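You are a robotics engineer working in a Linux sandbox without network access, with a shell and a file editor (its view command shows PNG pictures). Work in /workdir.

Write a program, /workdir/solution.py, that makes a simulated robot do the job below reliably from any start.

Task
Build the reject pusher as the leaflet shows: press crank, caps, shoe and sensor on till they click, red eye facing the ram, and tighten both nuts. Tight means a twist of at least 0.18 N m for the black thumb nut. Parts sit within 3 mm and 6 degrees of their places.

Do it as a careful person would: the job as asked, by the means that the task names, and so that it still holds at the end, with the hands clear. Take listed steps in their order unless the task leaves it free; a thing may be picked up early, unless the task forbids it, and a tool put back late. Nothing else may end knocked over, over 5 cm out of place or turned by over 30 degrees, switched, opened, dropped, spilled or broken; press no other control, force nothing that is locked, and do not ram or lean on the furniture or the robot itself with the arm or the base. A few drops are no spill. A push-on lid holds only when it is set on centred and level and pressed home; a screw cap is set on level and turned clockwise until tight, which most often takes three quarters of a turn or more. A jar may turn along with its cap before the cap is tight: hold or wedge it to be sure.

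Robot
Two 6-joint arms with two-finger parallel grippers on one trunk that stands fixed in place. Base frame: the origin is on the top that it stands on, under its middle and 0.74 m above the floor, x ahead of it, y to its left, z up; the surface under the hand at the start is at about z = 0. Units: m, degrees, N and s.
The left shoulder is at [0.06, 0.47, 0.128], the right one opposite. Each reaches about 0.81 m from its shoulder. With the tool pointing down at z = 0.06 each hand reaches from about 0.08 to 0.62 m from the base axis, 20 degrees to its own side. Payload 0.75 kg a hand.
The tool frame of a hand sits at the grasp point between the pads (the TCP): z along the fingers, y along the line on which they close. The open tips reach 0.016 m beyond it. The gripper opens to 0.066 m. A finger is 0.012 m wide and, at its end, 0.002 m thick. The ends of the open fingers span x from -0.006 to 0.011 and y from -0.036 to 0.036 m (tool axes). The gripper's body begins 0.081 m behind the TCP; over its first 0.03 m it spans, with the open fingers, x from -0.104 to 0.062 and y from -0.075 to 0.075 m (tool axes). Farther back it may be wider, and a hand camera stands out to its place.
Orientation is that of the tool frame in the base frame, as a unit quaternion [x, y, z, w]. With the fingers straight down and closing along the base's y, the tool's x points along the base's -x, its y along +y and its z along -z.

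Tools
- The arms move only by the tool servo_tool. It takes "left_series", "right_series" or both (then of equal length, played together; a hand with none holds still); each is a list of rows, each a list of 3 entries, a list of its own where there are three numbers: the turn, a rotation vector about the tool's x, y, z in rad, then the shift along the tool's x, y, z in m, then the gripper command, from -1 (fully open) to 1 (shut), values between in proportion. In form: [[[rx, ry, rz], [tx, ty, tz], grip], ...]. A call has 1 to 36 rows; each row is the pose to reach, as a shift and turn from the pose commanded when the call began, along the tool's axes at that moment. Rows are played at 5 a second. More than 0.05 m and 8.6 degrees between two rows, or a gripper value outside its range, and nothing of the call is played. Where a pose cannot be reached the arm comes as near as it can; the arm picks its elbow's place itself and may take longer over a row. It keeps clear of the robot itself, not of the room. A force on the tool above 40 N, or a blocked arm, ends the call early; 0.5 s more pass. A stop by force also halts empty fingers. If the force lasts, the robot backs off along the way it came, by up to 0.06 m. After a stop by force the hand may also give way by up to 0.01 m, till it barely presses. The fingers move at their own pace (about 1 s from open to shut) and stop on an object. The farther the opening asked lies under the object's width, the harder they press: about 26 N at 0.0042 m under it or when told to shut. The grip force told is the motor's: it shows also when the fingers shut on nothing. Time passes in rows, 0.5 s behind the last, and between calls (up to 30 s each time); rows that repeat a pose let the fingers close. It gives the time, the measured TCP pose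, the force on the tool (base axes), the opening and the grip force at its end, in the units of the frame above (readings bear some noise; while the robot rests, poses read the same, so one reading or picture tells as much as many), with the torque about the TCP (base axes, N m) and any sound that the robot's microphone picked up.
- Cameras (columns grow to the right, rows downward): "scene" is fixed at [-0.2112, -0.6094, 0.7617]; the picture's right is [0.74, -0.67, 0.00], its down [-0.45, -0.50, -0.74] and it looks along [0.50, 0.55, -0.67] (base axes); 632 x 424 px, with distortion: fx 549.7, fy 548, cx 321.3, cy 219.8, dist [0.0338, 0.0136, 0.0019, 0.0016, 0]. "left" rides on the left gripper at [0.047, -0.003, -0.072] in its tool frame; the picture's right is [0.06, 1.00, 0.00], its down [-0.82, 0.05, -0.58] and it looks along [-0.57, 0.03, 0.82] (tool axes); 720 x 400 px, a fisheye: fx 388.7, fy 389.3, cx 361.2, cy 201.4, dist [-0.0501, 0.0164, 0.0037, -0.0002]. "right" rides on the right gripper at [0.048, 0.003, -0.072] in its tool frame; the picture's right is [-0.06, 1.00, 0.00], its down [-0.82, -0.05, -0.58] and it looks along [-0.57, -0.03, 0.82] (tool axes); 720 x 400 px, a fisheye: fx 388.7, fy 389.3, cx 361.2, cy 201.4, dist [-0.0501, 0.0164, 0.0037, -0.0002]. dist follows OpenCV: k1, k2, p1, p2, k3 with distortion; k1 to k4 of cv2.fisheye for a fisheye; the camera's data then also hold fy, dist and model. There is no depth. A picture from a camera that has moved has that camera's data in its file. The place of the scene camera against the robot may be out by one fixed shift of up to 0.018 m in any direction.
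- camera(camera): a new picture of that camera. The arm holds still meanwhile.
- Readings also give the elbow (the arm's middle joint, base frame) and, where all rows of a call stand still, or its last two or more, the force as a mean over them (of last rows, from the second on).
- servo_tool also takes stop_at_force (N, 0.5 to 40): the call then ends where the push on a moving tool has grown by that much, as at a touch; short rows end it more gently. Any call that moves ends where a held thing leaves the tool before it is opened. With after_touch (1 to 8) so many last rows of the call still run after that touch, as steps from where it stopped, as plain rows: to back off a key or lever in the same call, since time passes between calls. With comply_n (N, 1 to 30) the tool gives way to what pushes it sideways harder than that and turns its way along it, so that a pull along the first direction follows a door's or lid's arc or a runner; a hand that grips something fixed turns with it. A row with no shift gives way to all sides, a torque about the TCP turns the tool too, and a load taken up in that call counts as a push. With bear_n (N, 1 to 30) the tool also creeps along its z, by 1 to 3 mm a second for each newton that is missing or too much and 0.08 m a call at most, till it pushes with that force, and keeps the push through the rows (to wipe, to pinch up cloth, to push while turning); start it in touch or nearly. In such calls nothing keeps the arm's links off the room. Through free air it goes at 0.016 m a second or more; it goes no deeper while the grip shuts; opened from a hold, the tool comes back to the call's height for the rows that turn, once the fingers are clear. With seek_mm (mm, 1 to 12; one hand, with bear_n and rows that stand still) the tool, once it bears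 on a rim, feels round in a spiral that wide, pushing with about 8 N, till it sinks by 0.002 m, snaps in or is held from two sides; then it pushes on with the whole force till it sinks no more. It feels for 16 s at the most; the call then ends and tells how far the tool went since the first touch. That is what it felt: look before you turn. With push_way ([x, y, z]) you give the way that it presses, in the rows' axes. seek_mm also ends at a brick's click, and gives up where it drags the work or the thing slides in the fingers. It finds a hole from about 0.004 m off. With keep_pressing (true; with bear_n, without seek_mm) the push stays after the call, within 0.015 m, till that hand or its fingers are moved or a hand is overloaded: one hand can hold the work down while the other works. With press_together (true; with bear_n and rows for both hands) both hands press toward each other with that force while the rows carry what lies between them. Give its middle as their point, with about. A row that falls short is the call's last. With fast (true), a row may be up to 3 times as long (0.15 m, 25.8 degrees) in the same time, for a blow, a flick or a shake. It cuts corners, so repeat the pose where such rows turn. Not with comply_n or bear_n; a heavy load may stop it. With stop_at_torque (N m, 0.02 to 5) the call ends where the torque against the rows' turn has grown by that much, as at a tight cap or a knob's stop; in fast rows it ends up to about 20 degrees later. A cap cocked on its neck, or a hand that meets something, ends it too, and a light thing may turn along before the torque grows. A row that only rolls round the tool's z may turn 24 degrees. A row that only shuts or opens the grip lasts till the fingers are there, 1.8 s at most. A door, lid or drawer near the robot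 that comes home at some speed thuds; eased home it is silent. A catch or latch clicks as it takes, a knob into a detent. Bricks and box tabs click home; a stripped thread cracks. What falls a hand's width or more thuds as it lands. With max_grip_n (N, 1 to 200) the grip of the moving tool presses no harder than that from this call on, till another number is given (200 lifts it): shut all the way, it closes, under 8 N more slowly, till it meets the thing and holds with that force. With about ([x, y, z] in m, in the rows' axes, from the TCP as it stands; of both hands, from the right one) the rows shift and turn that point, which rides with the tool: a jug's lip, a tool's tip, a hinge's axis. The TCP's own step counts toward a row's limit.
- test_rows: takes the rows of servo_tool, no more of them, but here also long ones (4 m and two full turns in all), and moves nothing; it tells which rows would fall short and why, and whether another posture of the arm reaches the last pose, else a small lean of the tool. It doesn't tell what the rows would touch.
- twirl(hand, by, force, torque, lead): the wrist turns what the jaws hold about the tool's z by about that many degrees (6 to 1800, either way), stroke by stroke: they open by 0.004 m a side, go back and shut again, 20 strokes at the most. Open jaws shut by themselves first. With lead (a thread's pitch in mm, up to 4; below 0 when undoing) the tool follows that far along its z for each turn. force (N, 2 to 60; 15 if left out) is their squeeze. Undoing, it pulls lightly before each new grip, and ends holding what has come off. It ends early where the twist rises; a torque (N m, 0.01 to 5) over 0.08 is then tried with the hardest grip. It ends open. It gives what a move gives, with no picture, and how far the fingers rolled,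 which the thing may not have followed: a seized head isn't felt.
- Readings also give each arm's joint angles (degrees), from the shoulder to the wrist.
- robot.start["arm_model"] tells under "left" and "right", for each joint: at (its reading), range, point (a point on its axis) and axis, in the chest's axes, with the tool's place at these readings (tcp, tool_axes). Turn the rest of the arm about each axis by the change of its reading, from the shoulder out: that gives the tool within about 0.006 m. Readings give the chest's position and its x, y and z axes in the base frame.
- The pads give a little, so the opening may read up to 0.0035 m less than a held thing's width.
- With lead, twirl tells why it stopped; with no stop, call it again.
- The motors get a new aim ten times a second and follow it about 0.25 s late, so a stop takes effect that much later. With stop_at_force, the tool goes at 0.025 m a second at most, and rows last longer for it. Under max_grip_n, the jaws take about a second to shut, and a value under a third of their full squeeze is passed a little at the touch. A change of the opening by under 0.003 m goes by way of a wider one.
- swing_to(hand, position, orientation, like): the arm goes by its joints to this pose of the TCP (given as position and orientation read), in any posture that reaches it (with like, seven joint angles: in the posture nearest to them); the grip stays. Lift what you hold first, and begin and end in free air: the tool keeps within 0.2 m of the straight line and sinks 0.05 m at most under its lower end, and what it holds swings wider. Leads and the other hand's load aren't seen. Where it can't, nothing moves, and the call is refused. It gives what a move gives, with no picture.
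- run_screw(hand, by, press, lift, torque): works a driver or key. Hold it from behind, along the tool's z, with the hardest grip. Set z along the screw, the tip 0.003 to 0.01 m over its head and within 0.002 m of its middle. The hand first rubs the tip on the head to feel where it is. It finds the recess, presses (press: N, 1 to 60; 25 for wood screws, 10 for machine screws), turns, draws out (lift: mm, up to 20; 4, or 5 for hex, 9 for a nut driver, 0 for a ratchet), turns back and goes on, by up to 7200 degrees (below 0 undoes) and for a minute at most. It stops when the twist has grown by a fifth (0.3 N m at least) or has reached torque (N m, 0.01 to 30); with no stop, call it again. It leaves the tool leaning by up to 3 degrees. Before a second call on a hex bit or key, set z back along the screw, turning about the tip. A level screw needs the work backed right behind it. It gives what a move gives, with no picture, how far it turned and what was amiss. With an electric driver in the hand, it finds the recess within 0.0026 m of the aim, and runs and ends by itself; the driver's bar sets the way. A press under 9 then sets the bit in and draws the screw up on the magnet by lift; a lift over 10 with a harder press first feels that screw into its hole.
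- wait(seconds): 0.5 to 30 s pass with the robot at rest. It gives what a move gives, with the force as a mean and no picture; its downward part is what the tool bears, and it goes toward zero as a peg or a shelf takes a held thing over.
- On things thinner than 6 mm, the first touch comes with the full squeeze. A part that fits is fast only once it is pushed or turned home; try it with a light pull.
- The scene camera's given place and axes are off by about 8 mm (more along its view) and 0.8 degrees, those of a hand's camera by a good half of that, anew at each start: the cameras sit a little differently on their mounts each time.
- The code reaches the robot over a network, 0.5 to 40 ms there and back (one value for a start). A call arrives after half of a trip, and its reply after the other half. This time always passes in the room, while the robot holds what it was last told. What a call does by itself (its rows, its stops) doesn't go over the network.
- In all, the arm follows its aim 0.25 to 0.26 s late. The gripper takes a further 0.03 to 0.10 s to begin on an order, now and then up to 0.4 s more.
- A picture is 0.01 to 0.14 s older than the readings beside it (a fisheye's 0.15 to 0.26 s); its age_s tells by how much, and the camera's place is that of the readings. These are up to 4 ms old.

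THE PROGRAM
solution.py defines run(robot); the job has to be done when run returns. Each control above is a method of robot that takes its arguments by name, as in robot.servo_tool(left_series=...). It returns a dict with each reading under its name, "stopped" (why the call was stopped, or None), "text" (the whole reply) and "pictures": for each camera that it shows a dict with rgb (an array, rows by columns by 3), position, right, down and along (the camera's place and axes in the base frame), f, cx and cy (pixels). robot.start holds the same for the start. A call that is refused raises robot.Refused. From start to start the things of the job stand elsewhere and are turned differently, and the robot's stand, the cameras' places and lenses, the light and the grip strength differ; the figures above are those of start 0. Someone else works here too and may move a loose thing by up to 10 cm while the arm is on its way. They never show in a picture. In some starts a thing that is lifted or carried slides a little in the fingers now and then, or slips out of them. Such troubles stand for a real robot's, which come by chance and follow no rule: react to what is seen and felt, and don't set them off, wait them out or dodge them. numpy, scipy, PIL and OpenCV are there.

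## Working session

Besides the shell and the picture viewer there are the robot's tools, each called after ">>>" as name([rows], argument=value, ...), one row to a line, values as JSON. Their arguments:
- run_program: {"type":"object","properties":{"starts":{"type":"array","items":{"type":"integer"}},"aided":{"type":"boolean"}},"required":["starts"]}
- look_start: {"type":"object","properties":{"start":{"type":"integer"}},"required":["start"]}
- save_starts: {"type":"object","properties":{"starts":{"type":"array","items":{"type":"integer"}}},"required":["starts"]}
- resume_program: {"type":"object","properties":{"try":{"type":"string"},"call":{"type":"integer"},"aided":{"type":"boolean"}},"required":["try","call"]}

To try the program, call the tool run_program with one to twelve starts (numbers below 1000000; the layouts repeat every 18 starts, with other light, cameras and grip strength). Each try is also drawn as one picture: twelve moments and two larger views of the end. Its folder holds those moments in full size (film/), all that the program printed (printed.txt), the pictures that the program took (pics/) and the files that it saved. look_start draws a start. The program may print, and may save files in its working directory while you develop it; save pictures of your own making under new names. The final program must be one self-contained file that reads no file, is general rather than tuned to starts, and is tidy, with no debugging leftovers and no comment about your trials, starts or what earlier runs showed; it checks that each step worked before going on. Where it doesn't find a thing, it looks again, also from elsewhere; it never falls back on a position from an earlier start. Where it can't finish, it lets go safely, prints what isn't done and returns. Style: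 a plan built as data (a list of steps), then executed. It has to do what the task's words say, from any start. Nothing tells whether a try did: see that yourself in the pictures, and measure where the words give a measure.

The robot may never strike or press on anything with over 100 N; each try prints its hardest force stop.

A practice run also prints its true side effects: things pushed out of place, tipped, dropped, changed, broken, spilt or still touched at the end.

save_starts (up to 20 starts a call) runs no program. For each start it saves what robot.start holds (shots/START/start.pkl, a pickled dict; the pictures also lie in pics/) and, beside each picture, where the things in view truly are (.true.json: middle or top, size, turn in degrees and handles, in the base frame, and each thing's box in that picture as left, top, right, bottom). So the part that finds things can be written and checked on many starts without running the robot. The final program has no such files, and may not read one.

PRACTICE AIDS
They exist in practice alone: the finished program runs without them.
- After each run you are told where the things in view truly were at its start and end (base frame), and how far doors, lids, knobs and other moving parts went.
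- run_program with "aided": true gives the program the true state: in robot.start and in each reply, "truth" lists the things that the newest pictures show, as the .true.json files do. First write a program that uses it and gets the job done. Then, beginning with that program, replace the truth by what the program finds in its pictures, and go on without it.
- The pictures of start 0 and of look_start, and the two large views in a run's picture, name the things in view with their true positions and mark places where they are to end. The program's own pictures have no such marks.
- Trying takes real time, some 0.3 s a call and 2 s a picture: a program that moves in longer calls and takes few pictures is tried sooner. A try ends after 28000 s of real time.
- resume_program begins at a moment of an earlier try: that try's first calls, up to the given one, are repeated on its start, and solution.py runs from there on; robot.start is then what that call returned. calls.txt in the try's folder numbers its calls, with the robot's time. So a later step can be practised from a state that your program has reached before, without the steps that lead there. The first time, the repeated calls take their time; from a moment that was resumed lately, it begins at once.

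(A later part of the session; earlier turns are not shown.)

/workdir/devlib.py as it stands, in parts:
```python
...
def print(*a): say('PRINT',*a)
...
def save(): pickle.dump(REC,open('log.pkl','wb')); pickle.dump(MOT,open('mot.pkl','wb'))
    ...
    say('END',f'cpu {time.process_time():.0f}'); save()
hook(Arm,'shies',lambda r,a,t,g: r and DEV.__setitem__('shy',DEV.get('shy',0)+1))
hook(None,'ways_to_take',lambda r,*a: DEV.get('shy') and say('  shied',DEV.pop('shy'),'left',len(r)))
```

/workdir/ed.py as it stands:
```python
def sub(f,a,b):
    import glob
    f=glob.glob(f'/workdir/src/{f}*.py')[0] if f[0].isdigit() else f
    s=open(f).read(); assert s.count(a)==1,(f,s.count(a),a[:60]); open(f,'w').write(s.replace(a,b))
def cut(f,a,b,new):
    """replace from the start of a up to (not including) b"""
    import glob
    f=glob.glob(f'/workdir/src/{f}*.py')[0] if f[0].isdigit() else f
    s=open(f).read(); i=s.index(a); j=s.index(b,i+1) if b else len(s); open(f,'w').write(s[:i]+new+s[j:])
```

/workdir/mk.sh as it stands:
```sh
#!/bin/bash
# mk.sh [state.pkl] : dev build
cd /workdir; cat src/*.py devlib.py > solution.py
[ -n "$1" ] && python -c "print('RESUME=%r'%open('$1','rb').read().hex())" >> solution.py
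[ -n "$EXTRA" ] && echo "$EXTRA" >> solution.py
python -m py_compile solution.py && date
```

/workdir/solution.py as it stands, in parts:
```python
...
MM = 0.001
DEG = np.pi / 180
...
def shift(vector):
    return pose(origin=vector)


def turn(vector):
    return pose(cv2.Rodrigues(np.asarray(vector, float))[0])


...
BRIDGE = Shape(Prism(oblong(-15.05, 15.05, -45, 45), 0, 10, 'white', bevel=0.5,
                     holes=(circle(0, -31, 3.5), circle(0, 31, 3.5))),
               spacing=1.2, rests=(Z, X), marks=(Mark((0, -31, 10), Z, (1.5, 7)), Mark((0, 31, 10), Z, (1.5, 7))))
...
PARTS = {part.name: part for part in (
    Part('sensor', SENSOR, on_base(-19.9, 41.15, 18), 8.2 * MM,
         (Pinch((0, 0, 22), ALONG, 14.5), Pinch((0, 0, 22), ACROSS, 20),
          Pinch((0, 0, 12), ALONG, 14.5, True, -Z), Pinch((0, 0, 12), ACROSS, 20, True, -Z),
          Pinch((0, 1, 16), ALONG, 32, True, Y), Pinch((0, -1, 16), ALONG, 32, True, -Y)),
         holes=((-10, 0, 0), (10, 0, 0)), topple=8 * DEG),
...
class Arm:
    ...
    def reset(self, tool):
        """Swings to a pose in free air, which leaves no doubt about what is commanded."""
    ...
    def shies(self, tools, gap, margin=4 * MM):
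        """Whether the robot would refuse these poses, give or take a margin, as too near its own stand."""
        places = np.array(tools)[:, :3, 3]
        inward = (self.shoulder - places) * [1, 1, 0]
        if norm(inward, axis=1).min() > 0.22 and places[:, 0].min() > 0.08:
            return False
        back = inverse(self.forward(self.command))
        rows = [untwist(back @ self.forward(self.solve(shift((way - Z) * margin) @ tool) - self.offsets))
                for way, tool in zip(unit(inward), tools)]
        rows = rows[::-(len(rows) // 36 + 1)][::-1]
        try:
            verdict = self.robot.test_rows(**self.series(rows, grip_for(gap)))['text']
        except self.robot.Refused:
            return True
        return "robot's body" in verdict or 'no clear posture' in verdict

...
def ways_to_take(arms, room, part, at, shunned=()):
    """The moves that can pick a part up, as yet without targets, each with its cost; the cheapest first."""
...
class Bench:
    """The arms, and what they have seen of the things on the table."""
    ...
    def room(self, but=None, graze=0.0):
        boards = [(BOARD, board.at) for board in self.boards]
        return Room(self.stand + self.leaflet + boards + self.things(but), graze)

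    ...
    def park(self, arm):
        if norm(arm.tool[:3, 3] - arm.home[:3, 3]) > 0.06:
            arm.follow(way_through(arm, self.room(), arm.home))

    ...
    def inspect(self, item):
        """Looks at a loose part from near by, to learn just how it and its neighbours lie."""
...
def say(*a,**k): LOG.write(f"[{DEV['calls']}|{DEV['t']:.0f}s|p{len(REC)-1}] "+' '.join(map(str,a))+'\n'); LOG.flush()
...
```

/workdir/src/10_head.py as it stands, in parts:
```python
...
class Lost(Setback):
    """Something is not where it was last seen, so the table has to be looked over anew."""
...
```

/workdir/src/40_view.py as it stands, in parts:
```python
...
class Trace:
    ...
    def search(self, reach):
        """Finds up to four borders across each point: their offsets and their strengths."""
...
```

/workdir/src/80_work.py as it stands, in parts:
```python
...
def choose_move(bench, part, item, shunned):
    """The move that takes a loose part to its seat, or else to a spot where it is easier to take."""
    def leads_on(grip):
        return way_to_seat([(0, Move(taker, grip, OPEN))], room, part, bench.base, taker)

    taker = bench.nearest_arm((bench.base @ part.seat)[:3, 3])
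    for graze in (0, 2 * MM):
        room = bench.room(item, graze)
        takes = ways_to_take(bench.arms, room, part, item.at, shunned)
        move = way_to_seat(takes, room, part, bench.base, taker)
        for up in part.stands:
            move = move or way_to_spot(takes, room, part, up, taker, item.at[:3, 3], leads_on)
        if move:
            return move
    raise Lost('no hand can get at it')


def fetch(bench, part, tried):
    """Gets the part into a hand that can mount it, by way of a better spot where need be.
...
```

>>> resume_program(try="032_start81", call=350)

```text
start 81: the program ran to its end; ended at 1299 s after 505 calls; force stops 0; side effects: none; picture: runs/037_start81/film.png
truly, at the start (base frame, m): pusher base with its motor middle [0.236, 0.034, 0.034], turned 34.0 degrees; green ram middle [0.133, 0.302, 0.023], turned 160.0 degrees; purple link middle [0.303, 0.266, 0.019], turned -90.0 degrees; white bridge middle [0.171, -0.338, 0.012], turned 2.0 degrees; pink crank disc middle [0.436, 0.299, 0.014], turned -84.0 degrees; yellow pin cap middle [0.252, -0.348, 0.009], turned 171.0 degrees; yellow pin cap middle [0.298, -0.387, 0.007], turned -128.0 degrees; black thumb nut middle [0.437, -0.305, 0.008], turned -49.0 degrees; black thumb nut middle [0.224, -0.412, 0.008], turned 8.0 degrees; pink pusher shoe middle [0.141, -0.208, 0.014], turned 141.0 degrees; blue sensor middle [0.179, 0.392, 0.024], turned -113.0 degrees; right parts board of the reject pusher middle [0.25, -0.231, 0.004], turned -96.0 degrees; leaflet middle [0.54, -0.044, 0.133], turned -79.0 degrees; left parts board of the reject pusher middle [0.263, 0.314, 0.008], turned -90.0 degrees
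truly, at the end (base frame, m): pusher base with its motor middle [0.236, 0.034, 0.034], turned 34.0 degrees; green ram middle [0.284, 0.067, 0.046], turned 34.0 degrees; purple link middle [0.303, 0.266, 0.019], turned -90.0 degrees; white bridge middle [0.095, -0.388, 0.005], turned 9.0 degrees; pink crank disc middle [0.173, -0.007, 0.05], turned 34.0 degrees; yellow pin cap middle [0.252, -0.348, 0.009], turned 171.0 degrees; yellow pin cap middle [0.298, -0.387, 0.007], turned -128.0 degrees; black thumb nut middle [0.437, -0.305, 0.008], turned -49.0 degrees; black thumb nut middle [0.224, -0.412, 0.008], turned 8.0 degrees; pink pusher shoe middle [0.141, -0.208, 0.014], turned 141.0 degrees; blue sensor middle [0.196, 0.057, 0.034], turned 34.0 degrees; left parts board of the reject pusher middle [0.263, 0.314, 0.008], turned -90.0 degrees; right parts board of the reject pusher middle [0.25, -0.231, 0.004], turned -96.0 degrees; leaflet middle [0.54, -0.044, 0.133], turned -79.0 degrees
```

```bash
cd /workdir; cut -c1-220 runs/037_start81/log.txt | head -50
```

```text
[0|0s|p-1] STEP bridge cpu 1 rss 95 15:44:06
[4|464s|p-1]   ~ left hand out of reach, approached as far as the arm can: row 19 (row 19: joint 5 at its end (1 is at the shoulder); short by 0.017 m and 7.0 degrees)
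[4|464s|p-1] PRINT bridge: the left arm fell short
[4|464s|p-1] free_hands
[22|493s|p2]   identify BRIDGE 0.08 marks 0.50 tilt 93 yaw -83 [ 184.2 -356.6   19.1] foot -1.7 3
[22|493s|p2] PRINT bridge: it is not where it was seen
[22|493s|p2] free_hands
[96|647s|p34] stock BRIDGE[ 106 -388   17] NUT[ 232 -414    5] NUT[ 445 -305    7] LINK[310 265  21] CAP[ 307 -391    2] CAP[ 260 -348   10] SHOE[ 150 -208   16] 2 boards; base [ 33.9 244.1  33.9]
[114|704s|p37]   identify BRIDGE 0.48 marks 0.96 tilt 0 yaw 9 [ 103.9 -388.1    5.4] foot 0.4 3
[115|704s|p37] HOOK Traceback (most recent call last):
  File "solution.py", line 1953, in safe
    try: h and h(*a,**k)
               ~^^^^^^^^
TypeError: <lambda>() takes 4 positional arguments but 5 were given

[116|704s|p37] HOOK Traceback (most recent call last):
  File "solution.py", line 1953, in safe
    try: h and h(*a,**k)
               ~^^^^^^^^
TypeError: <lambda>() takes 4 positional arguments but 5 were given

[117|704s|p37] HOOK Traceback (most recent call last):
  File "solution.py", line 1953, in safe
    try: h and h(*a,**k)
               ~^^^^^^^^
TypeError: <lambda>() takes 4 positional arguments but 5 were given

[118|704s|p37] HOOK Traceback (most recent call last):
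  File "solution.py", line 1953, in safe
    try: h and h(*a,**k)
               ~^^^^^^^^
TypeError: <lambda>() takes 4 positional arguments but 5 were given

[119|704s|p37] HOOK Traceback (most recent call last):
  File "solution.py", line 1953, in safe
    try: h and h(*a,**k)
               ~^^^^^^^^
TypeError: <lambda>() takes 4 positional arguments but 5 were given

[120|704s|p37] HOOK Traceback (most recent call last):
  File "solution.py", line 1953, in safe
    try: h and h(*a,**k)
               ~^^^^^^^^
TypeError: <lambda>() takes 4 positional arguments but 5 were given

[121|704s|p37] HOOK Traceback (most recent call last):
  File "solution.py", line 1953, in safe
    try: h and h(*a,**k)
               ~^^^^^^^^
TypeError: <lambda>() takes 4 positional arguments but 5 were given
```

```bash
cd /workdir && sed -i "s/hook(Arm,'shies',lambda r,a,t,g:/hook(Arm,'shies',lambda r,a,t,g,*m:/" devlib.py; grep '^\[' runs/037_start81/log.txt | grep -v HOOK | cut -c1-220 | head -50; grep -c HOOK runs/037_start81/log.txt; ls runs/037_start81/pics | sed -n '36,39p'
```

```text
[0|0s|p-1] STEP bridge cpu 1 rss 95 15:44:06
[4|464s|p-1]   ~ left hand out of reach, approached as far as the arm can: row 19 (row 19: joint 5 at its end (1 is at the shoulder); short by 0.017 m and 7.0 degrees)
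[4|464s|p-1] PRINT bridge: the left arm fell short
[4|464s|p-1] free_hands
[22|493s|p2]   identify BRIDGE 0.08 marks 0.50 tilt 93 yaw -83 [ 184.2 -356.6   19.1] foot -1.7 3
[22|493s|p2] PRINT bridge: it is not where it was seen
[22|493s|p2] free_hands
[96|647s|p34] stock BRIDGE[ 106 -388   17] NUT[ 232 -414    5] NUT[ 445 -305    7] LINK[310 265  21] CAP[ 307 -391    2] CAP[ 260 -348   10] SHOE[ 150 -208   16] 2 boards; base [ 33.9 244.1  33.9]
[114|704s|p37]   identify BRIDGE 0.48 marks 0.96 tilt 0 yaw 9 [ 103.9 -388.1    5.4] foot 0.4 3
[146|704s|p37]   shied 4 left 0
[183|704s|p37] PRINT bridge: no hand can get at it
[183|704s|p37] free_hands
[258|867s|p69] stock NUT[ 232 -414    6] NUT[ 445 -305    9] LINK[310 265  20] CAP[ 307 -388    7] CAP[ 260 -348   10] SHOE[ 149 -209   13] 2 boards; base [ 33.8 243.6  34.1]
[258|867s|p69] PRINT bridge: it was not found
[258|867s|p69] free_hands
[330|1037s|p101] stock BRIDGE[ 107 -387   20] NUT[ 232 -416    5] NUT[ 443 -306   11] LINK[311 267  19] CAP[ 307 -390    5] CAP[ 259 -350    6] SHOE[ 149 -209   15] 2 boards; base [ 33.8 244.1  34.5]
[346|1088s|p104]   identify BRIDGE 0.62 marks 0.97 tilt 0 yaw -171 [ 103.3 -387.9    6. ] foot 1.0 3
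[380|1088s|p104]   shied 3 left 0
[419|1088s|p104] PRINT bridge: no hand can get at it
[419|1088s|p104] free_hands
[493|1241s|p136] stock BRIDGE[202  30  26] NUT[ 232 -415    6] NUT[ 445 -305    8] LINK[310 266  20] CAP[ 307 -391    4] CAP[ 260 -348   11] SHOE[ 149 -208   15] 2 boards; base [ 33.9 243.3  33.4]
[499|1287s|p139]   identify BRIDGE 0.19 marks 0.34 tilt 10 yaw -62 [201.8  31.3  17.8] foot 7.8 3
[499|1287s|p139] PRINT bridge: it is not where it was seen
[499|1287s|p139] free_hands
[505|1299s|p139] PRINT Not done: bridge, first nut, second nut, link, crank cap, ram cap, shoe
[505|1299s|p139] END cpu 197
142
449_right.png
451_right.json
451_right.png
454_right.json
```

```bash
cd /workdir && cat > exp8.py <<'E'
def _run(robot):
    class R:
        start=robot.start; Refused=robot.Refused; on=False
        def __getattr__(s,n):
            def f(**k):
                r=getattr(robot,n)(**k)
                if n=='test_rows' and R.on: say('   ',r['text'][:250].replace('right hand would fall short: ',''))
                return r
            return f
    b=Bench(R()); arm=b.arms[1]
    for a in b.arms: a.reset(a.home)
    item=next(i for i in b.loose if i.shape is BRIDGE)
    item.at=shift([.1035,-.388,0.0005])@turn(Z*9*DEG)
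    b.inspect(item); say(arm.joints/DEG, arm.offsets/DEG)
    part=PARTS['bridge']; room=b.room(item,2*MM)
    R.on=True; say(len(ways_to_take(b.arms,room,part,item.at))); R.on=False
    b.park(arm)
    R.on=True; say(len(ways_to_take(b.arms,room,part,item.at)))
E
./mk.sh runs/033_start81/state_444.pkl; cat exp8.py >> solution.py
```

```text
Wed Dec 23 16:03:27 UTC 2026
```

>>> resume_program(try="032_start81", call=350)

```text
start 81: the program ran to its end; ended at 493 s after 86 calls; force stops 0; side effects: none; picture: runs/038_start81/film.png
truly, at the start (base frame, m): pusher base with its motor middle [0.236, 0.034, 0.034], turned 34.0 degrees; green ram middle [0.133, 0.302, 0.023], turned 160.0 degrees; purple link middle [0.303, 0.266, 0.019], turned -90.0 degrees; white bridge middle [0.171, -0.338, 0.012], turned 2.0 degrees; pink crank disc middle [0.436, 0.299, 0.014], turned -84.0 degrees; yellow pin cap middle [0.252, -0.348, 0.009], turned 171.0 degrees; yellow pin cap middle [0.298, -0.387, 0.007], turned -128.0 degrees; black thumb nut middle [0.437, -0.305, 0.008], turned -49.0 degrees; black thumb nut middle [0.224, -0.412, 0.008], turned 8.0 degrees; pink pusher shoe middle [0.141, -0.208, 0.014], turned 141.0 degrees; blue sensor middle [0.179, 0.392, 0.024], turned -113.0 degrees; right parts board of the reject pusher middle [0.25, -0.231, 0.004], turned -96.0 degrees; leaflet middle [0.54, -0.044, 0.133], turned -79.0 degrees; left parts board of the reject pusher middle [0.263, 0.314, 0.008], turned -90.0 degrees
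truly, at the end (base frame, m): pusher base with its motor middle [0.236, 0.034, 0.034], turned 34.0 degrees; green ram middle [0.284, 0.067, 0.046], turned 34.0 degrees; purple link middle [0.303, 0.266, 0.019], turned -90.0 degrees; white bridge middle [0.095, -0.388, 0.005], turned 9.0 degrees; pink crank disc middle [0.173, -0.007, 0.05], turned 34.0 degrees; yellow pin cap middle [0.252, -0.348, 0.009], turned 171.0 degrees; yellow pin cap middle [0.298, -0.387, 0.007], turned -128.0 degrees; black thumb nut middle [0.437, -0.305, 0.008], turned -49.0 degrees; black thumb nut middle [0.224, -0.412, 0.008], turned 8.0 degrees; pink pusher shoe middle [0.141, -0.208, 0.014], turned 141.0 degrees; blue sensor middle [0.196, 0.057, 0.034], turned 34.0 degrees; left parts board of the reject pusher middle [0.263, 0.314, 0.008], turned -90.0 degrees; right parts board of the reject pusher middle [0.25, -0.231, 0.004], turned -96.0 degrees; leaflet middle [0.54, -0.044, 0.133], turned -79.0 degrees
```

```bash
cd /workdir && cut -d']' -f2- runs/038_start81/log.txt | cut -c1-200 | uniq -c | head -70
```

```text
      1    identify BRIDGE 0.53 marks 0.92 tilt 0 yaw 9 [ 104.  -388.2    6.3] foot 1.3 3
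      1  [  10.7   -8.9  134.3   10.6   91.9 -129.9] [ 0.2  0.  -0.2 -0.7 -2.1 -3.3]
      4      row 1, 2 (row 1: the arm would meet the robot's body; short by 0.093 m and 55.0 degrees; no clear posture reaches the last pose from here)
      1      row 1, 2 (row 1: the arm would meet the robot's body; short by 0.081 m and 56.0 degrees; no clear posture reaches the last pose from here)
      4      row 1, 2 (row 1: the arm would meet the robot's body; short by 0.105 m and 58.0 degrees; another posture of the arm reaches the last pose)
      4      row 1, 2 (row 1: the arm would meet the robot's body; short by 0.097 m and 59.0 degrees; no clear posture reaches the last pose from here)
      5      row 1, 2 (row 1: the arm would meet the robot's body; short by 0.093 m and 55.0 degrees; no clear posture reaches the last pose from here)
      4      row 1, 2 (row 1: the arm would meet the robot's body; short by 0.11 m and 62.0 degrees; another posture of the arm reaches the last pose)
      2      row 1, 2 (row 1: the arm would meet the robot's body; short by 0.081 m and 56.0 degrees; no clear posture reaches the last pose from here)
      5      row 1, 2 (row 1: the arm would meet the robot's body; short by 0.105 m and 58.0 degrees; another posture of the arm reaches the last pose)
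      5      row 1, 2 (row 1: the arm would meet the robot's body; short by 0.097 m and 59.0 degrees; no clear posture reaches the last pose from here)
      5      row 1, 2 (row 1: the arm would meet the robot's body; short by 0.11 m and 62.0 degrees; another posture of the arm reaches the last pose)
      1    shied 44 left 0
      1  0
      4      row 1, 2 (row 1: the arm would meet the robot's body; short by 0.012 m and 4.0 degrees; no clear posture reaches the last pose from here)
      1      row 1, 2 (row 1: the arm would meet the robot's body; short by 0.057 m and 19.0 degrees; no clear posture reaches the last pose from here)
      1      every row is in reach
      4      row 2 (row 2: the arm would meet the robot's body; short by 0.038 m and 0.0 degrees; no clear posture reaches the last pose from here)
      5      row 1, 2 (row 1: the arm would meet the robot's body; short by 0.012 m and 4.0 degrees; no clear posture reaches the last pose from here)
      1      every row is in reach
      2      row 1, 2 (row 1: the arm would meet the robot's body; short by 0.057 m and 19.0 degrees; no clear posture reaches the last pose from here)
      1      every row is in reach
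      5      row 2 (row 2: the arm would meet the robot's body; short by 0.036 m and 0.0 degrees; no clear posture reaches the last pose from here)
      1      every row is in reach
      1    shied 21 left 4
      1  4
      1  END cpu 4
```

```bash
cd /workdir && python3 - <<'E'
from ed import *
sub('80','''        if move:
            return move
    raise Lost('no hand can get at it')
''','''        if move:
            return move
        for arm in bench.arms:  # the robot judges a pose by the straight way to it, which is freest from home
            bench.park(arm)
    raise Lost('no hand can get at it')
''')
E
./mk.sh runs/033_start81/state_444.pkl
```

```text
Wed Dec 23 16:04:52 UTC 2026
```

>>> resume_program(try="032_start81", call=350)

```text
start 81: the program ran to its end; ended at 1816 s after 1197 calls; force stops 0; side effects: none; picture: runs/039_start81/film.png
truly, at the start (base frame, m): pusher base with its motor middle [0.236, 0.034, 0.034], turned 34.0 degrees; green ram middle [0.133, 0.302, 0.023], turned 160.0 degrees; purple link middle [0.303, 0.266, 0.019], turned -90.0 degrees; white bridge middle [0.171, -0.338, 0.012], turned 2.0 degrees; pink crank disc middle [0.436, 0.299, 0.014], turned -84.0 degrees; yellow pin cap middle [0.252, -0.348, 0.009], turned 171.0 degrees; yellow pin cap middle [0.298, -0.387, 0.007], turned -128.0 degrees; black thumb nut middle [0.437, -0.305, 0.008], turned -49.0 degrees; black thumb nut middle [0.224, -0.412, 0.008], turned 8.0 degrees; pink pusher shoe middle [0.141, -0.208, 0.014], turned 141.0 degrees; blue sensor middle [0.179, 0.392, 0.024], turned -113.0 degrees; right parts board of the reject pusher middle [0.25, -0.231, 0.004], turned -96.0 degrees; leaflet middle [0.54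, -0.044, 0.133], turned -79.0 degrees; left parts board of the reject pusher middle [0.263, 0.314, 0.008], turned -90.0 degrees
truly, at the end (base frame, m): pusher base with its motor middle [0.236, 0.035, 0.034], turned 34.0 degrees; green ram middle [0.284, 0.067, 0.046], turned 34.0 degrees; purple link middle [0.201, 0.022, 0.052], turned 20.0 degrees; white bridge middle [0.287, 0.069, 0.053], turned -146.0 degrees; pink crank disc middle [0.173, -0.007, 0.05], turned 34.0 degrees; yellow pin cap middle [0.163, 0.008, 0.063], turned 93.0 degrees; yellow pin cap middle [0.238, 0.036, 0.063], turned 17.0 degrees; black thumb nut middle [0.27, 0.095, 0.066], turned -38.0 degrees; black thumb nut middle [0.304, 0.044, 0.066], turned 174.0 degrees; pink pusher shoe middle [0.334, 0.102, 0.058], turned 34.0 degrees; blue sensor middle [0.196, 0.058, 0.034], turned 34.0 degrees; left parts board of the reject pusher middle [0.263, 0.314, 0.008], turned -90.0 degrees; right parts board of the reject pusher middle [0.25, -0.231, 0.004], turned -96.0 degrees; leaflet middle [0.54, -0.044, 0.133], turned -79.0 degrees
```

```bash
cd /workdir; grep -v "refit\|roll\|push" runs/039_start81/log.txt | cut -c1-200 | head -50
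```

```text
[0|0s|p-1] STEP bridge cpu 1 rss 96 16:05:04
[4|464s|p-1]   ~ left hand out of reach, approached as far as the arm can: row 19 (row 19: joint 5 at its end (1 is at the shoulder); short by 0.017 m and 7.0 degrees)
[4|464s|p-1] PRINT bridge: the left arm fell short
[4|464s|p-1] free_hands
[22|493s|p2]   identify BRIDGE 0.08 marks 0.50 tilt 94 yaw -91 [ 181.3 -357.5   17.2] foot -3.4 3
[22|493s|p2] PRINT bridge: it is not where it was seen
[22|493s|p2] free_hands
[96|648s|p34] stock BRIDGE[ 102 -391    9] NUT[ 232 -414    7] NUT[ 444 -305    9] LINK[310 265  20] CAP[ 306 -388    7] CAP[ 260 -348    9] SHOE[ 149 -209   14] 2 boards; base [ 33.9 243.5  34.1]
[112|700s|p37]   identify BRIDGE 0.55 marks 0.96 tilt 0 yaw -171 [ 103.4 -388.2    5.9] foot 0.9 3
[148|700s|p37]   shied 38 left 0
[175|710s|p37]   shied 21 left 4
[175|710s|p37]  pick right w30 open50 lean37 cost0.8 q [ 86.3   4.5 141.3  -8.1  70.7  -7.6] -> [110.3  99.4   5.5] [ 75.4  28.9  94.   31.6  37.4 118.3]
[187|726s|p40]   held [-0.1  0.3  0.1  0.3 -0.1  0.4] gap 0.0288 33.0
[191|738s|p40]   lower from [ 0.1 -0.7 12.9]
[196|745s|p40]   lowered; left [-0.6  1.   7.2] F [-0.4, -1.6, 5.6]
[207|773s|p43]   identify BRIDGE 0.79 marks 0.97 tilt 0 yaw 25 [109.6  98.6   4.7] foot -0.3 3
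[207|773s|p43]  pick left w30 open50 lean0 cost0.0 q [-82.2  15.9 111.5   0.   52.6 -17. ] -> seat [-59.6  26.4  83.7   0.   69.8  -3.5]
[217|793s|p46]   held [-0.  -0.2 -0.   0.7  0.2 -0.3] gap 0.0288 33.2
[226|804s|p48]   lower from [-0.1 -0.2 23.5]
[235|817s|p48]   lowered; left [-0.  -0.5  1.7] F [0.4, -2.0, 8.7]
[242|830s|p50]   SEAT bridge score 0.57 n657 [ 0.2  0.9  0.  -0.  -0.6 -0.2] clicked False
[242|830s|p50] STEP first nut cpu 55 rss 217 16:11:15
[249|850s|p53]   identify NUT 0.85 marks 0.50 tilt 0 yaw -110 [ 444.9 -305.1    8.2] foot 0.6 3
[249|850s|p53]  pick right w26 open46 lean0 cost0.0 q [ 23.2  21.9 101.1  -0.   57.1  27.8] -> [135.  75.   0.] [ 82.2  46.5  57.1  -0.   76.4 -15. ]
[259|870s|p56]   held [-0.  -0.1 -0.  -0.1 -0.  -0.3] gap 0.0248 33.0
[261|877s|p56]   lower from [-0.6 -0.3  9.8]
[265|883s|p56]   lowered; left [-1.   0.1  3.4] F [0.1, 5.6, 11.4]
[275|909s|p59]   identify NUT 0.86 marks 0.50 tilt 0 yaw 172 [133.6  74.6   6.8] foot -0.8 3
[275|909s|p59]  pick left w26 open46 lean0 cost0.0 q [-79.5  19.4 105.4   0.   55.2 -11.7] -> seat [-60.   19.3  92.5   0.3  68.1  56.1]
[286|928s|p62]   held [-0.  -0.1  0.   0.   0.2 -1. ] gap 0.0236 32.9
[294|937s|p65]   lower from [ 0.1 -0.6 13.6]
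[299|945s|p65]   lowered; left [-0.2 -0.4  7.5] F [0.8, -1.5, 10.5]
[390|1079s|p74]   SEAT first nut score 0.65 n312 [-0.   0.7 -0.9 -0.4  0.3  0.1] clicked False
[390|1079s|p74] STEP second nut cpu 69 rss 217 16:16:17
[404|1104s|p77]   identify NUT 0.83 marks 0.50 tilt 0 yaw 157 [ 232.4 -411.4    8.4] foot 0.8 3
[632|1104s|p77]   shied 120 left 108
[632|1104s|p77]  pick right w26 open46 lean15 cost0.0 q [ 16.   -4.9 141.6   2.6  58.1   7. ] -> [110. 150.   0.] [ 82.5  53.3  45.7   8.7  68.5 144.8]
[642|1127s|p80]   held [ 0.   0.3 -0.  -0.8 -0.   0. ] gap 0.0248 33.2
[645|1137s|p80]   lower from [-0.1  0.4 10.2]
[649|1143s|p80]   lowered; left [0.2 0.7 3.5] F [-3.0, -25.4, 1.9]
[665|1172s|p83]   identify NUT 0.88 marks 0.50 tilt 0 yaw 85 [109.3 149.6   6.8] foot -0.8 3
[665|1172s|p83]   shied 2 left 150
[665|1172s|p83]  pick left w26 open46 lean0 cost0.0 q [-81.2   7.6 123.6  -0.   48.8  -1.5] -> seat [-59.6  30.8  73.7   0.6  75.6 100.9]
[674|1191s|p86]   held [ 0.  -0.  -0.  -0.3 -0.  -1.3] gap 0.0234 33.2
[681|1202s|p88]   lower from [ 0.2  0.  13. ]
[685|1208s|p88]   lowered; left [-0.2 -0.2  7.8] F [3.9, -7.8, 13.1]
[779|1350s|p97]   SEAT second nut score 0.77 n312 [ 0.2 -0.  -2.  -0.5  0.2  0.2] clicked False
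[779|1350s|p97] STEP link cpu 85 rss 217 16:21:31
[797|1385s|p102]   identify LINK 0.84 marks 0.50 tilt 0 yaw -90 [308.5 266.3  19.6] foot 15.6 3
[797|1385s|p102]  pick left w18 open38 lean0 cost0.8 q [-39.8   5.5 122.8   0.   51.7  50. ] -> seat [-71.4  27.1  82.4   0.5  70.6 -92.8]
```

```bash
cd /workdir && cp -r src src_v039 && cat src/*.py > solution.py && python3 tidy.py && python3 -m py_compile solution.py && md5sum solution.py
```

```text
lines 1937 long [] trailing []
unused top [] dupes []
undefined []
suspicious [(1908, "print(f'{name}: {setback}')"), (1927, "print(f'standing clear: {setback}')"), (1936, "print('Not done:', ', '.join(name for _, name in steps))")]
0733621260d93e3034d465937f2a2c09  solution.py
```

>>> run_program(starts=[108,109,110,111,112,113,114,115,116])

```text
start 108: the program ran to its end; ended at 1205 s after 857 calls; force stops 0; side effects: none; picture: runs/040_start108/film.png
truly, at the start (base frame, m): pusher base with its motor middle [0.269, 0.033, 0.034], turned -88.0 degrees; green ram middle [0.109, 0.065, 0.018], turned 118.0 degrees; purple link middle [0.304, 0.274, 0.019], turned -90.0 degrees; white bridge middle [0.117, -0.091, 0.005], turned -14.0 degrees; pink crank disc middle [0.116, 0.207, 0.014], turned -122.0 degrees; yellow pin cap middle [0.163, -0.266, 0.007], turned -100.0 degrees; yellow pin cap middle [0.182, -0.311, 0.015], turned -156.0 degrees; black thumb nut middle [0.44, -0.316, 0.008], turned 43.0 degrees; black thumb nut middle [0.333, -0.421, 0.008], turned -17.0 degrees; pink pusher shoe middle [0.355, -0.284, 0.017], turned 80.0 degrees; blue sensor middle [0.461, 0.298, 0.016], turned 47.0 degrees; leaflet middle [0.528, -0.041, 0.133], turned -82.0 degrees; right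 parts board of the reject pusher middle [0.263, -0.246, 0.004], turned -90.0 degrees; left parts board of the reject pusher middle [0.264, 0.322, 0.008], turned -90.0 degrees
truly, at the end (base frame, m): pusher base with its motor middle [0.268, 0.032, 0.034], turned -88.0 degrees; green ram middle [0.269, -0.025, 0.046], turned -88.0 degrees; purple link middle [0.275, 0.069, 0.052], turned -101.0 degrees; white bridge middle [0.27, -0.029, 0.053], turned -88.0 degrees; pink crank disc middle [0.266, 0.107, 0.05], turned -88.0 degrees; yellow pin cap middle [0.283, 0.108, 0.063], turned 16.0 degrees; yellow pin cap middle [0.268, 0.03, 0.063], turned -11.0 degrees; black thumb nut middle [0.301, -0.029, 0.066], turned 113.0 degrees; black thumb nut middle [0.239, -0.03, 0.066], turned -6.0 degrees; pink pusher shoe middle [0.271, -0.086, 0.058], turned -88.0 degrees; blue sensor middle [0.308, 0.054, 0.034], turned -88.0 degrees; left parts board of the reject pusher middle [0.264, 0.322, 0.008], turned -90.0 degrees; right parts board of the reject pusher middle [0.263, -0.246, 0.004], turned -90.0 degrees; leaflet middle [0.528, -0.041, 0.133], turned -82.0 degrees

start 109: the program ran to its end; ended at 1422 s after 1284 calls; force stops 0; side effects: none; picture: runs/040_start109/film.png
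truly, at the start (base frame, m): pusher base with its motor middle [0.226, -0.003, 0.034], turned -87.0 degrees; green ram middle [0.118, 0.27, 0.023], turned 128.0 degrees; purple link middle [0.277, 0.243, 0.019], turned -98.0 degrees; white bridge middle [0.352, 0.023, 0.005], turned 143.0 degrees; pink crank disc middle [0.364, 0.269, 0.014], turned -120.0 degrees; yellow pin cap middle [0.175, -0.19, 0.015], turned 40.0 degrees; yellow pin cap middle [0.267, -0.414, 0.007], turned 20.0 degrees; black thumb nut middle [0.317, -0.414, 0.012], turned 5.0 degrees; black thumb nut middle [0.371, -0.215, 0.008], turned 84.0 degrees; pink pusher shoe middle [0.188, -0.367, 0.018], turned 134.0 degrees; blue sensor middle [0.229, 0.341, 0.024], turned -61.0 degrees; left parts board of the reject pusher middle [0.243, 0.296, 0.008], turned -98.0 degrees; leaflet middle [0.539, -0.084, 0.133], turned -97.0 degrees; right parts board of the reject pusher middle [0.252, -0.289, 0.004], turned -94.0 degrees
truly, at the end (base frame, m): pusher base with its motor middle [0.226, -0.003, 0.034], turned -87.0 degrees; green ram middle [0.229, -0.061, 0.046], turned -87.0 degrees; purple link middle [0.233, 0.033, 0.052], turned -100.0 degrees; white bridge middle [0.229, -0.065, 0.053], turned -87.0 degrees; pink crank disc middle [0.222, 0.072, 0.05], turned -87.0 degrees; yellow pin cap middle [0.239, 0.073, 0.063], turned -72.0 degrees; yellow pin cap middle [0.226, -0.006, 0.063], turned 27.0 degrees; black thumb nut middle [0.198, -0.067, 0.066], turned -77.0 degrees; black thumb nut middle [0.26, -0.063, 0.066], turned 117.0 degrees; pink pusher shoe middle [0.232, -0.122, 0.058], turned -87.0 degrees; blue sensor middle [0.266, 0.019, 0.034], turned -87.0 degrees;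 right parts board of the reject pusher middle [0.25, -0.287, 0.004], turned -94.0 degrees; left parts board of the reject pusher middle [0.243, 0.296, 0.008], turned -98.0 degrees; leaflet middle [0.539, -0.084, 0.133], turned -97.0 degrees
second nut: the fingers did not get round it
second nut: the fingers did not get round it

start 110: the program ran to its end; ended at 1224 s after 1154 calls; force stops 0; side effects: none; picture: runs/040_start110/film.png
truly, at the start (base frame, m): pusher base with its motor middle [0.255, 0.02, 0.034], turned -87.0 degrees; green ram middle [0.389, 0.311, 0.018], turned -82.0 degrees; purple link middle [0.303, 0.266, 0.019], turned -90.0 degrees; white bridge middle [0.335, -0.419, 0.005], turned -104.0 degrees; pink crank disc middle [0.283, 0.493, 0.014], turned 100.0 degrees; yellow pin cap middle [0.15, -0.085, 0.007], turned -80.0 degrees; yellow pin cap middle [0.035, -0.248, 0.007], turned 33.0 degrees; black thumb nut middle [0.232, -0.409, 0.008], turned 28.0 degrees; black thumb nut middle [0.357, -0.093, 0.008], turned 80.0 degrees; pink pusher shoe middle [0.216, -0.286, 0.018], turned 27.0 degrees; blue sensor middle [0.257, 0.249, 0.024], turned 55.0 degrees; left parts board of the reject pusher middle [0.263, 0.314, 0.008], turned -90.0 degrees; leaflet middle [0.517, 0.013, 0.133], turned -91.0 degrees; right parts board of the reject pusher middle [0.263, -0.246, 0.004], turned -90.0 degrees
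truly, at the end (base frame, m): pusher base with its motor middle [0.255, 0.02, 0.034], turned -87.0 degrees; green ram middle [0.258, -0.037, 0.046], turned -87.0 degrees; purple link middle [0.262, 0.057, 0.052], turned -100.0 degrees; white bridge middle [0.258, -0.042, 0.053], turned -87.0 degrees; pink crank disc middle [0.251, 0.095, 0.05], turned -87.0 degrees; yellow pin cap middle [0.269, 0.096, 0.063], turned 139.0 degrees; black thumb nut middle [0.227, -0.043, 0.066], turned 52.0 degrees; black thumb nut middle [0.289, -0.04, 0.066], turned 112.0 degrees; pink pusher shoe middle [0.261, -0.098, 0.058], turned -87.0 degrees; blue sensor middle [0.295, 0.042, 0.034], turned -87.0 degrees; left parts board of the reject pusher middle [0.263, 0.314, 0.008], turned -90.0 degrees; right parts board of the reject pusher middle [0.263, -0.246, 0.004], turned -90.0 degrees; leaflet middle [0.517, 0.013, 0.133], turned -91.0 degrees

start 111: the program ran to its end; ended at 1288 s after 1739 calls; force stops 0; side effects: none; picture: runs/040_start111/film.png
truly, at the start (base frame, m): pusher base with its motor middle [0.213, -0.016, 0.034], turned -90.0 degrees; green ram middle [0.085, 0.203, 0.024], turned -169.0 degrees; purple link middle [0.235, 0.222, 0.019], turned -98.0 degrees; white bridge middle [0.413, -0.346, 0.005], turned -142.0 degrees; pink crank disc middle [0.176, 0.333, 0.022], turned -86.0 degrees; yellow pin cap middle [0.074, -0.316, 0.007], turned 95.0 degrees; yellow pin cap middle [0.163, -0.343, 0.015], turned 83.0 degrees; black thumb nut middle [0.307, -0.188, 0.011], turned 156.0 degrees; black thumb nut middle [0.08, -0.269, 0.008], turned 114.0 degrees; pink pusher shoe middle [0.219, -0.21, 0.018], turned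 50.0 degrees; blue sensor middle [0.199, 0.205, 0.024], turned -107.0 degrees; leaflet middle [0.479, 0.066, 0.133], turned -78.0 degrees; left parts board of the reject pusher middle [0.202, 0.275, 0.008], turned -98.0 degrees; right parts board of the reject pusher middle [0.223, -0.301, 0.004], turned -90.0 degrees
truly, at the end (base frame, m): pusher base with its motor middle [0.213, -0.017, 0.034], turned -90.0 degrees; green ram middle [0.212, -0.074, 0.046], turned -90.0 degrees; purple link middle [0.222, 0.019, 0.052], turned -103.0 degrees; white bridge middle [0.212, -0.078, 0.053], turned -90.0 degrees; pink crank disc middle [0.213, 0.058, 0.05], turned -91.0 degrees; yellow pin cap middle [0.231, 0.058, 0.063], turned -56.0 degrees; yellow pin cap middle [0.212, -0.019, 0.063], turned 54.0 degrees; black thumb nut middle [0.243, -0.079, 0.066], turned 107.0 degrees; black thumb nut middle [0.181, -0.079, 0.066], turned 64.0 degrees; pink pusher shoe middle [0.212, -0.135, 0.058], turned -90.0 degrees; blue sensor middle [0.254, 0.003, 0.034], turned -90.0 degrees; right parts board of the reject pusher middle [0.221, -0.3, 0.004], turned -90.0 degrees; left parts board of the reject pusher middle [0.205, 0.275, 0.008], turned -98.0 degrees; leaflet middle [0.479, 0.066, 0.133], turned -78.0 degrees

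start 112: the program ran to its end; ended at 1247 s after 1128 calls; force stops 0; side effects: none; picture: runs/040_start112/film.png
truly, at the start (base frame, m): pusher base with its motor middle [0.232, -0.021, 0.034], turned -94.0 degrees; green ram middle [0.372, 0.266, 0.018], turned -43.0 degrees; purple link middle [0.253, 0.216, 0.019], turned -90.0 degrees; white bridge middle [0.149, -0.229, 0.013], turned -152.0 degrees; pink crank disc middle [0.257, 0.434, 0.014], turned -107.0 degrees; yellow pin cap middle [0.286, -0.459, 0.007], turned -33.0 degrees; yellow pin cap middle [0.024, -0.216, 0.007], turned 120.0 degrees; black thumb nut middle [0.106, -0.001, 0.008], turned -118.0 degrees; black thumb nut middle [0.387, -0.389, 0.008], turned -100.0 degrees; pink pusher shoe middle [-0.006, -0.149, 0.01], turned -178.0 degrees; blue sensor middle [0.196, 0.293, 0.024], turned 94.0 degrees; leaflet middle [0.474, -0.087, 0.133], turned -108.0 degrees; left parts board of the reject pusher middle [0.213, 0.264, 0.008], turned -90.0 degrees; right parts board of the reject pusher middle [0.207, -0.288, 0.004], turned -89.0 degrees
truly, at the end (base frame, m): pusher base with its motor middle [0.231, -0.021, 0.034], turned -94.0 degrees; green ram middle [0.227, -0.079, 0.046], turned -94.0 degrees; purple link middle [0.242, 0.014, 0.052], turned -107.0 degrees; white bridge middle [0.227, -0.083, 0.053], turned 86.0 degrees; pink crank disc middle [0.237, 0.053, 0.05], turned -95.0 degrees; yellow pin cap middle [0.231, -0.024, 0.063], turned 39.0 degrees; yellow pin cap middle [0.255, 0.052, 0.063], turned -125.0 degrees; black thumb nut middle [0.258, -0.085, 0.066], turned -58.0 degrees; black thumb nut middle [0.196, -0.081, 0.066],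 turned -75.0 degrees; pink pusher shoe middle [0.222, -0.14, 0.058], turned -94.0 degrees; blue sensor middle [0.274, -0.004, 0.034], turned -94.0 degrees; right parts board of the reject pusher middle [0.207, -0.288, 0.004], turned -89.0 degrees; left parts board of the reject pusher middle [0.213, 0.264, 0.008], turned -90.0 degrees; leaflet middle [0.474, -0.087, 0.133], turned -108.0 degrees

start 113: the program ran to its end; ended at 1278 s after 1255 calls; force stops 0; side effects: none; picture: runs/040_start113/film.png
truly, at the start (base frame, m): pusher base with its motor middle [0.281, 0.029, 0.034], turned -82.0 degrees; green ram middle [0.313, 0.431, 0.025], turned 64.0 degrees; purple link middle [0.309, 0.269, 0.019], turned -93.0 degrees; white bridge middle [0.126, -0.112, 0.005], turned 26.0 degrees; pink crank disc middle [0.071, 0.308, 0.014], turned -77.0 degrees; yellow pin cap middle [0.401, -0.145, 0.009], turned 161.0 degrees; yellow pin cap middle [0.362, -0.329, 0.007], turned -167.0 degrees; black thumb nut middle [0.468, -0.236, 0.008], turned -42.0 degrees; black thumb nut middle [0.053, -0.206, 0.008], turned -74.0 degrees; pink pusher shoe middle [0.215, -0.208, 0.018], turned -166.0 degrees; blue sensor middle [0.143, 0.145, 0.016], turned 1.0 degrees; left parts board of the reject pusher middle [0.272, 0.32, 0.008], turned -93.0 degrees; leaflet middle [0.522, 0.044, 0.133], turned -90.0 degrees; right parts board of the reject pusher middle [0.263, -0.246, 0.004], turned -90.0 degrees
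truly, at the end (base frame, m): pusher base with its motor middle [0.281, 0.028, 0.034], turned -83.0 degrees; green ram middle [0.289, -0.029, 0.046], turned -83.0 degrees; purple link middle [0.286, 0.065, 0.052], turned -96.0 degrees; white bridge middle [0.289, -0.033, 0.053], turned -82.0 degrees; pink crank disc middle [0.271, 0.103, 0.05], turned -83.0 degrees; yellow pin cap middle [0.289, 0.105, 0.063], turned 13.0 degrees; yellow pin cap middle [0.281, 0.025, 0.063], turned -106.0 degrees; black thumb nut middle [0.319, -0.029, 0.066], turned 2.0 degrees; black thumb nut middle [0.258, -0.037, 0.066], turned -109.0 degrees; pink pusher shoe middle [0.296, -0.09, 0.058], turned -83.0 degrees; blue sensor middle [0.319, 0.053, 0.034], turned -83.0 degrees; left parts board of the reject pusher middle [0.272, 0.32, 0.008], turned -93.0 degrees; right parts board of the reject pusher middle [0.263, -0.246, 0.004], turned -90.0 degrees; leaflet middle [0.522, 0.044, 0.133], turned -90.0 degrees

start 114: the program ran to its end; ended at 1493 s after 1100 calls; force stops 0; side effects: none; picture: runs/040_start114/film.png
truly, at the start (base frame, m): pusher base with its motor middle [0.303, 0.038, 0.034], turned -90.0 degrees; green ram middle [0.375, 0.401, 0.023], turned -119.0 degrees; purple link middle [0.303, 0.266, 0.019], turned -90.0 degrees; white bridge middle [0.294, -0.205, 0.013], turned -8.0 degrees; pink crank disc middle [0.264, 0.465, 0.014], turned -116.0 degrees; yellow pin cap middle [0.326, -0.329, 0.015], turned 179.0 degrees; yellow pin cap middle [0.22, -0.401, 0.007], turned -20.0 degrees; black thumb nut middle [0.259, -0.34, 0.016], turned -149.0 degrees; black thumb nut middle [0.17, -0.011, 0.008], turned 53.0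 degrees; pink pusher shoe middle [0.393, -0.236, 0.01], turned 144.0 degrees; blue sensor middle [0.378, 0.223, 0.01], turned -12.0 degrees; leaflet middle [0.55, 0.038, 0.133], turned -80.0 degrees; left parts board of the reject pusher middle [0.263, 0.314, 0.008], turned -90.0 degrees; right parts board of the reject pusher middle [0.249, -0.239, 0.004], turned -82.0 degrees
truly, at the end (base frame, m): pusher base with its motor middle [0.302, 0.038, 0.034], turned -91.0 degrees; green ram middle [0.302, -0.019, 0.046], turned -91.0 degrees; purple link middle [0.312, 0.074, 0.052], turned -104.0 degrees; white bridge middle [0.302, -0.023, 0.053], turned -91.0 degrees; pink crank disc middle [0.303, 0.113, 0.05], turned -92.0 degrees; yellow pin cap middle [0.321, 0.112, 0.063], turned 54.0 degrees; yellow pin cap middle [0.302, 0.036, 0.063], turned -104.0 degrees; black thumb nut middle [0.27, -0.024, 0.066], turned -157.0 degrees; black thumb nut middle [0.332, -0.025, 0.066], turned 62.0 degrees; pink pusher shoe middle [0.301, -0.08, 0.058], turned -91.0 degrees; blue sensor middle [0.343, 0.057, 0.034], turned -91.0 degrees; left parts board of the reject pusher middle [0.263, 0.314, 0.008], turned -90.0 degrees; right parts board of the reject pusher middle [0.249, -0.24, 0.004], turned -82.0 degrees; leaflet middle [0.55, 0.038, 0.133], turned -80.0 degrees
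bridge: it has moved
bridge: it is not where it was seen

start 115: the program ran to its end; ended at 1244 s after 944 calls; force stops 0; side effects: none; picture: runs/040_start115/film.png
truly, at the start (base frame, m): pusher base with its motor middle [0.212, -0.011, 0.034], turned -90.0 degrees; green ram middle [0.114, 0.194, 0.025], turned 6.0 degrees; purple link middle [0.244, 0.227, 0.019], turned -78.0 degrees; white bridge middle [0.245, -0.286, 0.013], turned -98.0 degrees; pink crank disc middle [0.131, 0.28, 0.022], turned 93.0 degrees; yellow pin cap middle [0.33, -0.299, 0.007], turned 92.0 degrees; yellow pin cap middle [0.284, -0.386, 0.015], turned -92.0 degrees; black thumb nut middle [0.321, -0.146, 0.008], turned -25.0 degrees; black thumb nut middle [0.136, -0.238, 0.016], turned -38.0 degrees; pink pusher shoe middle [0.087, -0.121, 0.01], turned 33.0 degrees; blue sensor middle [0.378, 0.285, 0.016], turned -51.0 degrees; leaflet middle [0.466, -0.094, 0.133], turned -93.0 degrees; right parts board of the reject pusher middle [0.208, -0.288, 0.004], turned -87.0 degrees; left parts board of the reject pusher middle [0.195, 0.266, 0.008], turned -78.0 degrees
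truly, at the end (base frame, m): pusher base with its motor middle [0.211, -0.013, 0.034], turned -91.0 degrees; green ram middle [0.211, -0.071, 0.046], turned -91.0 degrees; purple link middle [0.22, 0.023, 0.052], turned -103.0 degrees; white bridge middle [0.211, -0.075, 0.053], turned -90.0 degrees; pink crank disc middle [0.212, 0.062, 0.05], turned -90.0 degrees; yellow pin cap middle [0.23, 0.062, 0.063], turned -96.0 degrees; yellow pin cap middle [0.212, -0.016, 0.063], turned -43.0 degrees; black thumb nut middle [0.242, -0.075, 0.066], turned -5.0 degrees; black thumb nut middle [0.18, -0.075, 0.066], turned -102.0 degrees; pink pusher shoe middle [0.21, -0.132, 0.058], turned -91.0 degrees; blue sensor middle [0.253, 0.007, 0.034], turned -90.0 degrees; right parts board of the reject pusher middle [0.208, -0.288, 0.004], turned -87.0 degrees; left parts board of the reject pusher middle [0.195, 0.266, 0.008], turned -78.0 degrees; leaflet middle [0.466, -0.094, 0.133], turned -93.0 degrees

start 116: the program ran to its end; ended at 1410 s after 796 calls; force stops 0; side effects: none; picture: runs/040_start116/film.png
truly, at the start (base frame, m): pusher base with its motor middle [0.263, -0.016, 0.034], turned -90.0 degrees; green ram middle [0.161, 0.203, 0.018], turned -90.0 degrees; purple link middle [0.303, 0.216, 0.019], turned -90.0 degrees; white bridge middle [0.415, -0.321, 0.005], turned -36.0 degrees; pink crank disc middle [0.356, 0.39, 0.019], turned -169.0 degrees; yellow pin cap middle [0.277, -0.316, 0.015], turned -59.0 degrees; yellow pin cap middle [0.179, -0.256, 0.015], turned 156.0 degrees; black thumb nut middle [0.359, -0.158, 0.008], turned -72.0 degrees; black thumb nut middle [0.227, -0.196, 0.016], turned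 133.0 degrees; pink pusher shoe middle [0.231, -0.264, 0.018], turned 89.0 degrees; blue sensor middle [0.21, 0.285, 0.024], turned -166.0 degrees; left parts board of the reject pusher middle [0.263, 0.264, 0.008], turned -90.0 degrees; leaflet middle [0.517, -0.012, 0.133], turned -91.0 degrees; right parts board of the reject pusher middle [0.263, -0.296, 0.004], turned -90.0 degrees
truly, at the end (base frame, m): pusher base with its motor middle [0.261, -0.018, 0.034], turned -91.0 degrees; green ram middle [0.261, -0.075, 0.046], turned -91.0 degrees; purple link middle [0.271, 0.019, 0.052], turned -103.0 degrees; white bridge middle [0.26, -0.08, 0.053], turned 90.0 degrees; pink crank disc middle [0.262, 0.057, 0.05], turned -92.0 degrees; yellow pin cap middle [0.262, -0.02, 0.063], turned -27.0 degrees; yellow pin cap middle [0.28, 0.057, 0.063], turned 67.0 degrees; black thumb nut middle [0.292, -0.08, 0.066], turned -23.0 degrees; black thumb nut middle [0.23, -0.079, 0.066], turned 81.0 degrees; pink pusher shoe middle [0.26, -0.136, 0.058], turned -91.0 degrees; blue sensor middle [0.303, 0.002, 0.034], turned -90.0 degrees; right parts board of the reject pusher middle [0.263, -0.296, 0.004], turned -90.0 degrees; left parts board of the reject pusher middle [0.263, 0.264, 0.008], turned -90.0 degrees; leaflet middle [0.517, -0.012, 0.133], turned -91.0 degrees
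ram: it is not where it was seen
```

```bash
cd /workdir; python3 - <<'E'
import glob,re
from PIL import Image
fs=sorted(glob.glob('runs/040_start110/pics/*.png'),key=lambda f:int(re.search(r'/(\d+)_[a-z]+\.png',f).group(1)))
fs=[fs[i] for i in (-13,-12,-2,-1)]
print(fs)
im=Image.new('RGB',(1440,800))
for k,f in enumerate(fs): im.paste(Image.open(f),(720*(k%2),400*(k//2)))
im.save('v/chk110.png')
E
grep -n swing_to runs/040_start109/calls.txt
```

```text
['runs/040_start110/pics/1166_right.png', 'runs/040_start110/pics/1169_right.png', 'runs/040_start110/pics/1206_right.png', 'runs/040_start110/pics/1208_right.png']
2:2 1.6 s swing_to
4:4 3.5 s swing_to
509:509 781.6 s swing_to
511:511 784.0 s swing_to
537:537 832.1 s swing_to
539:539 834.5 s swing_to
```

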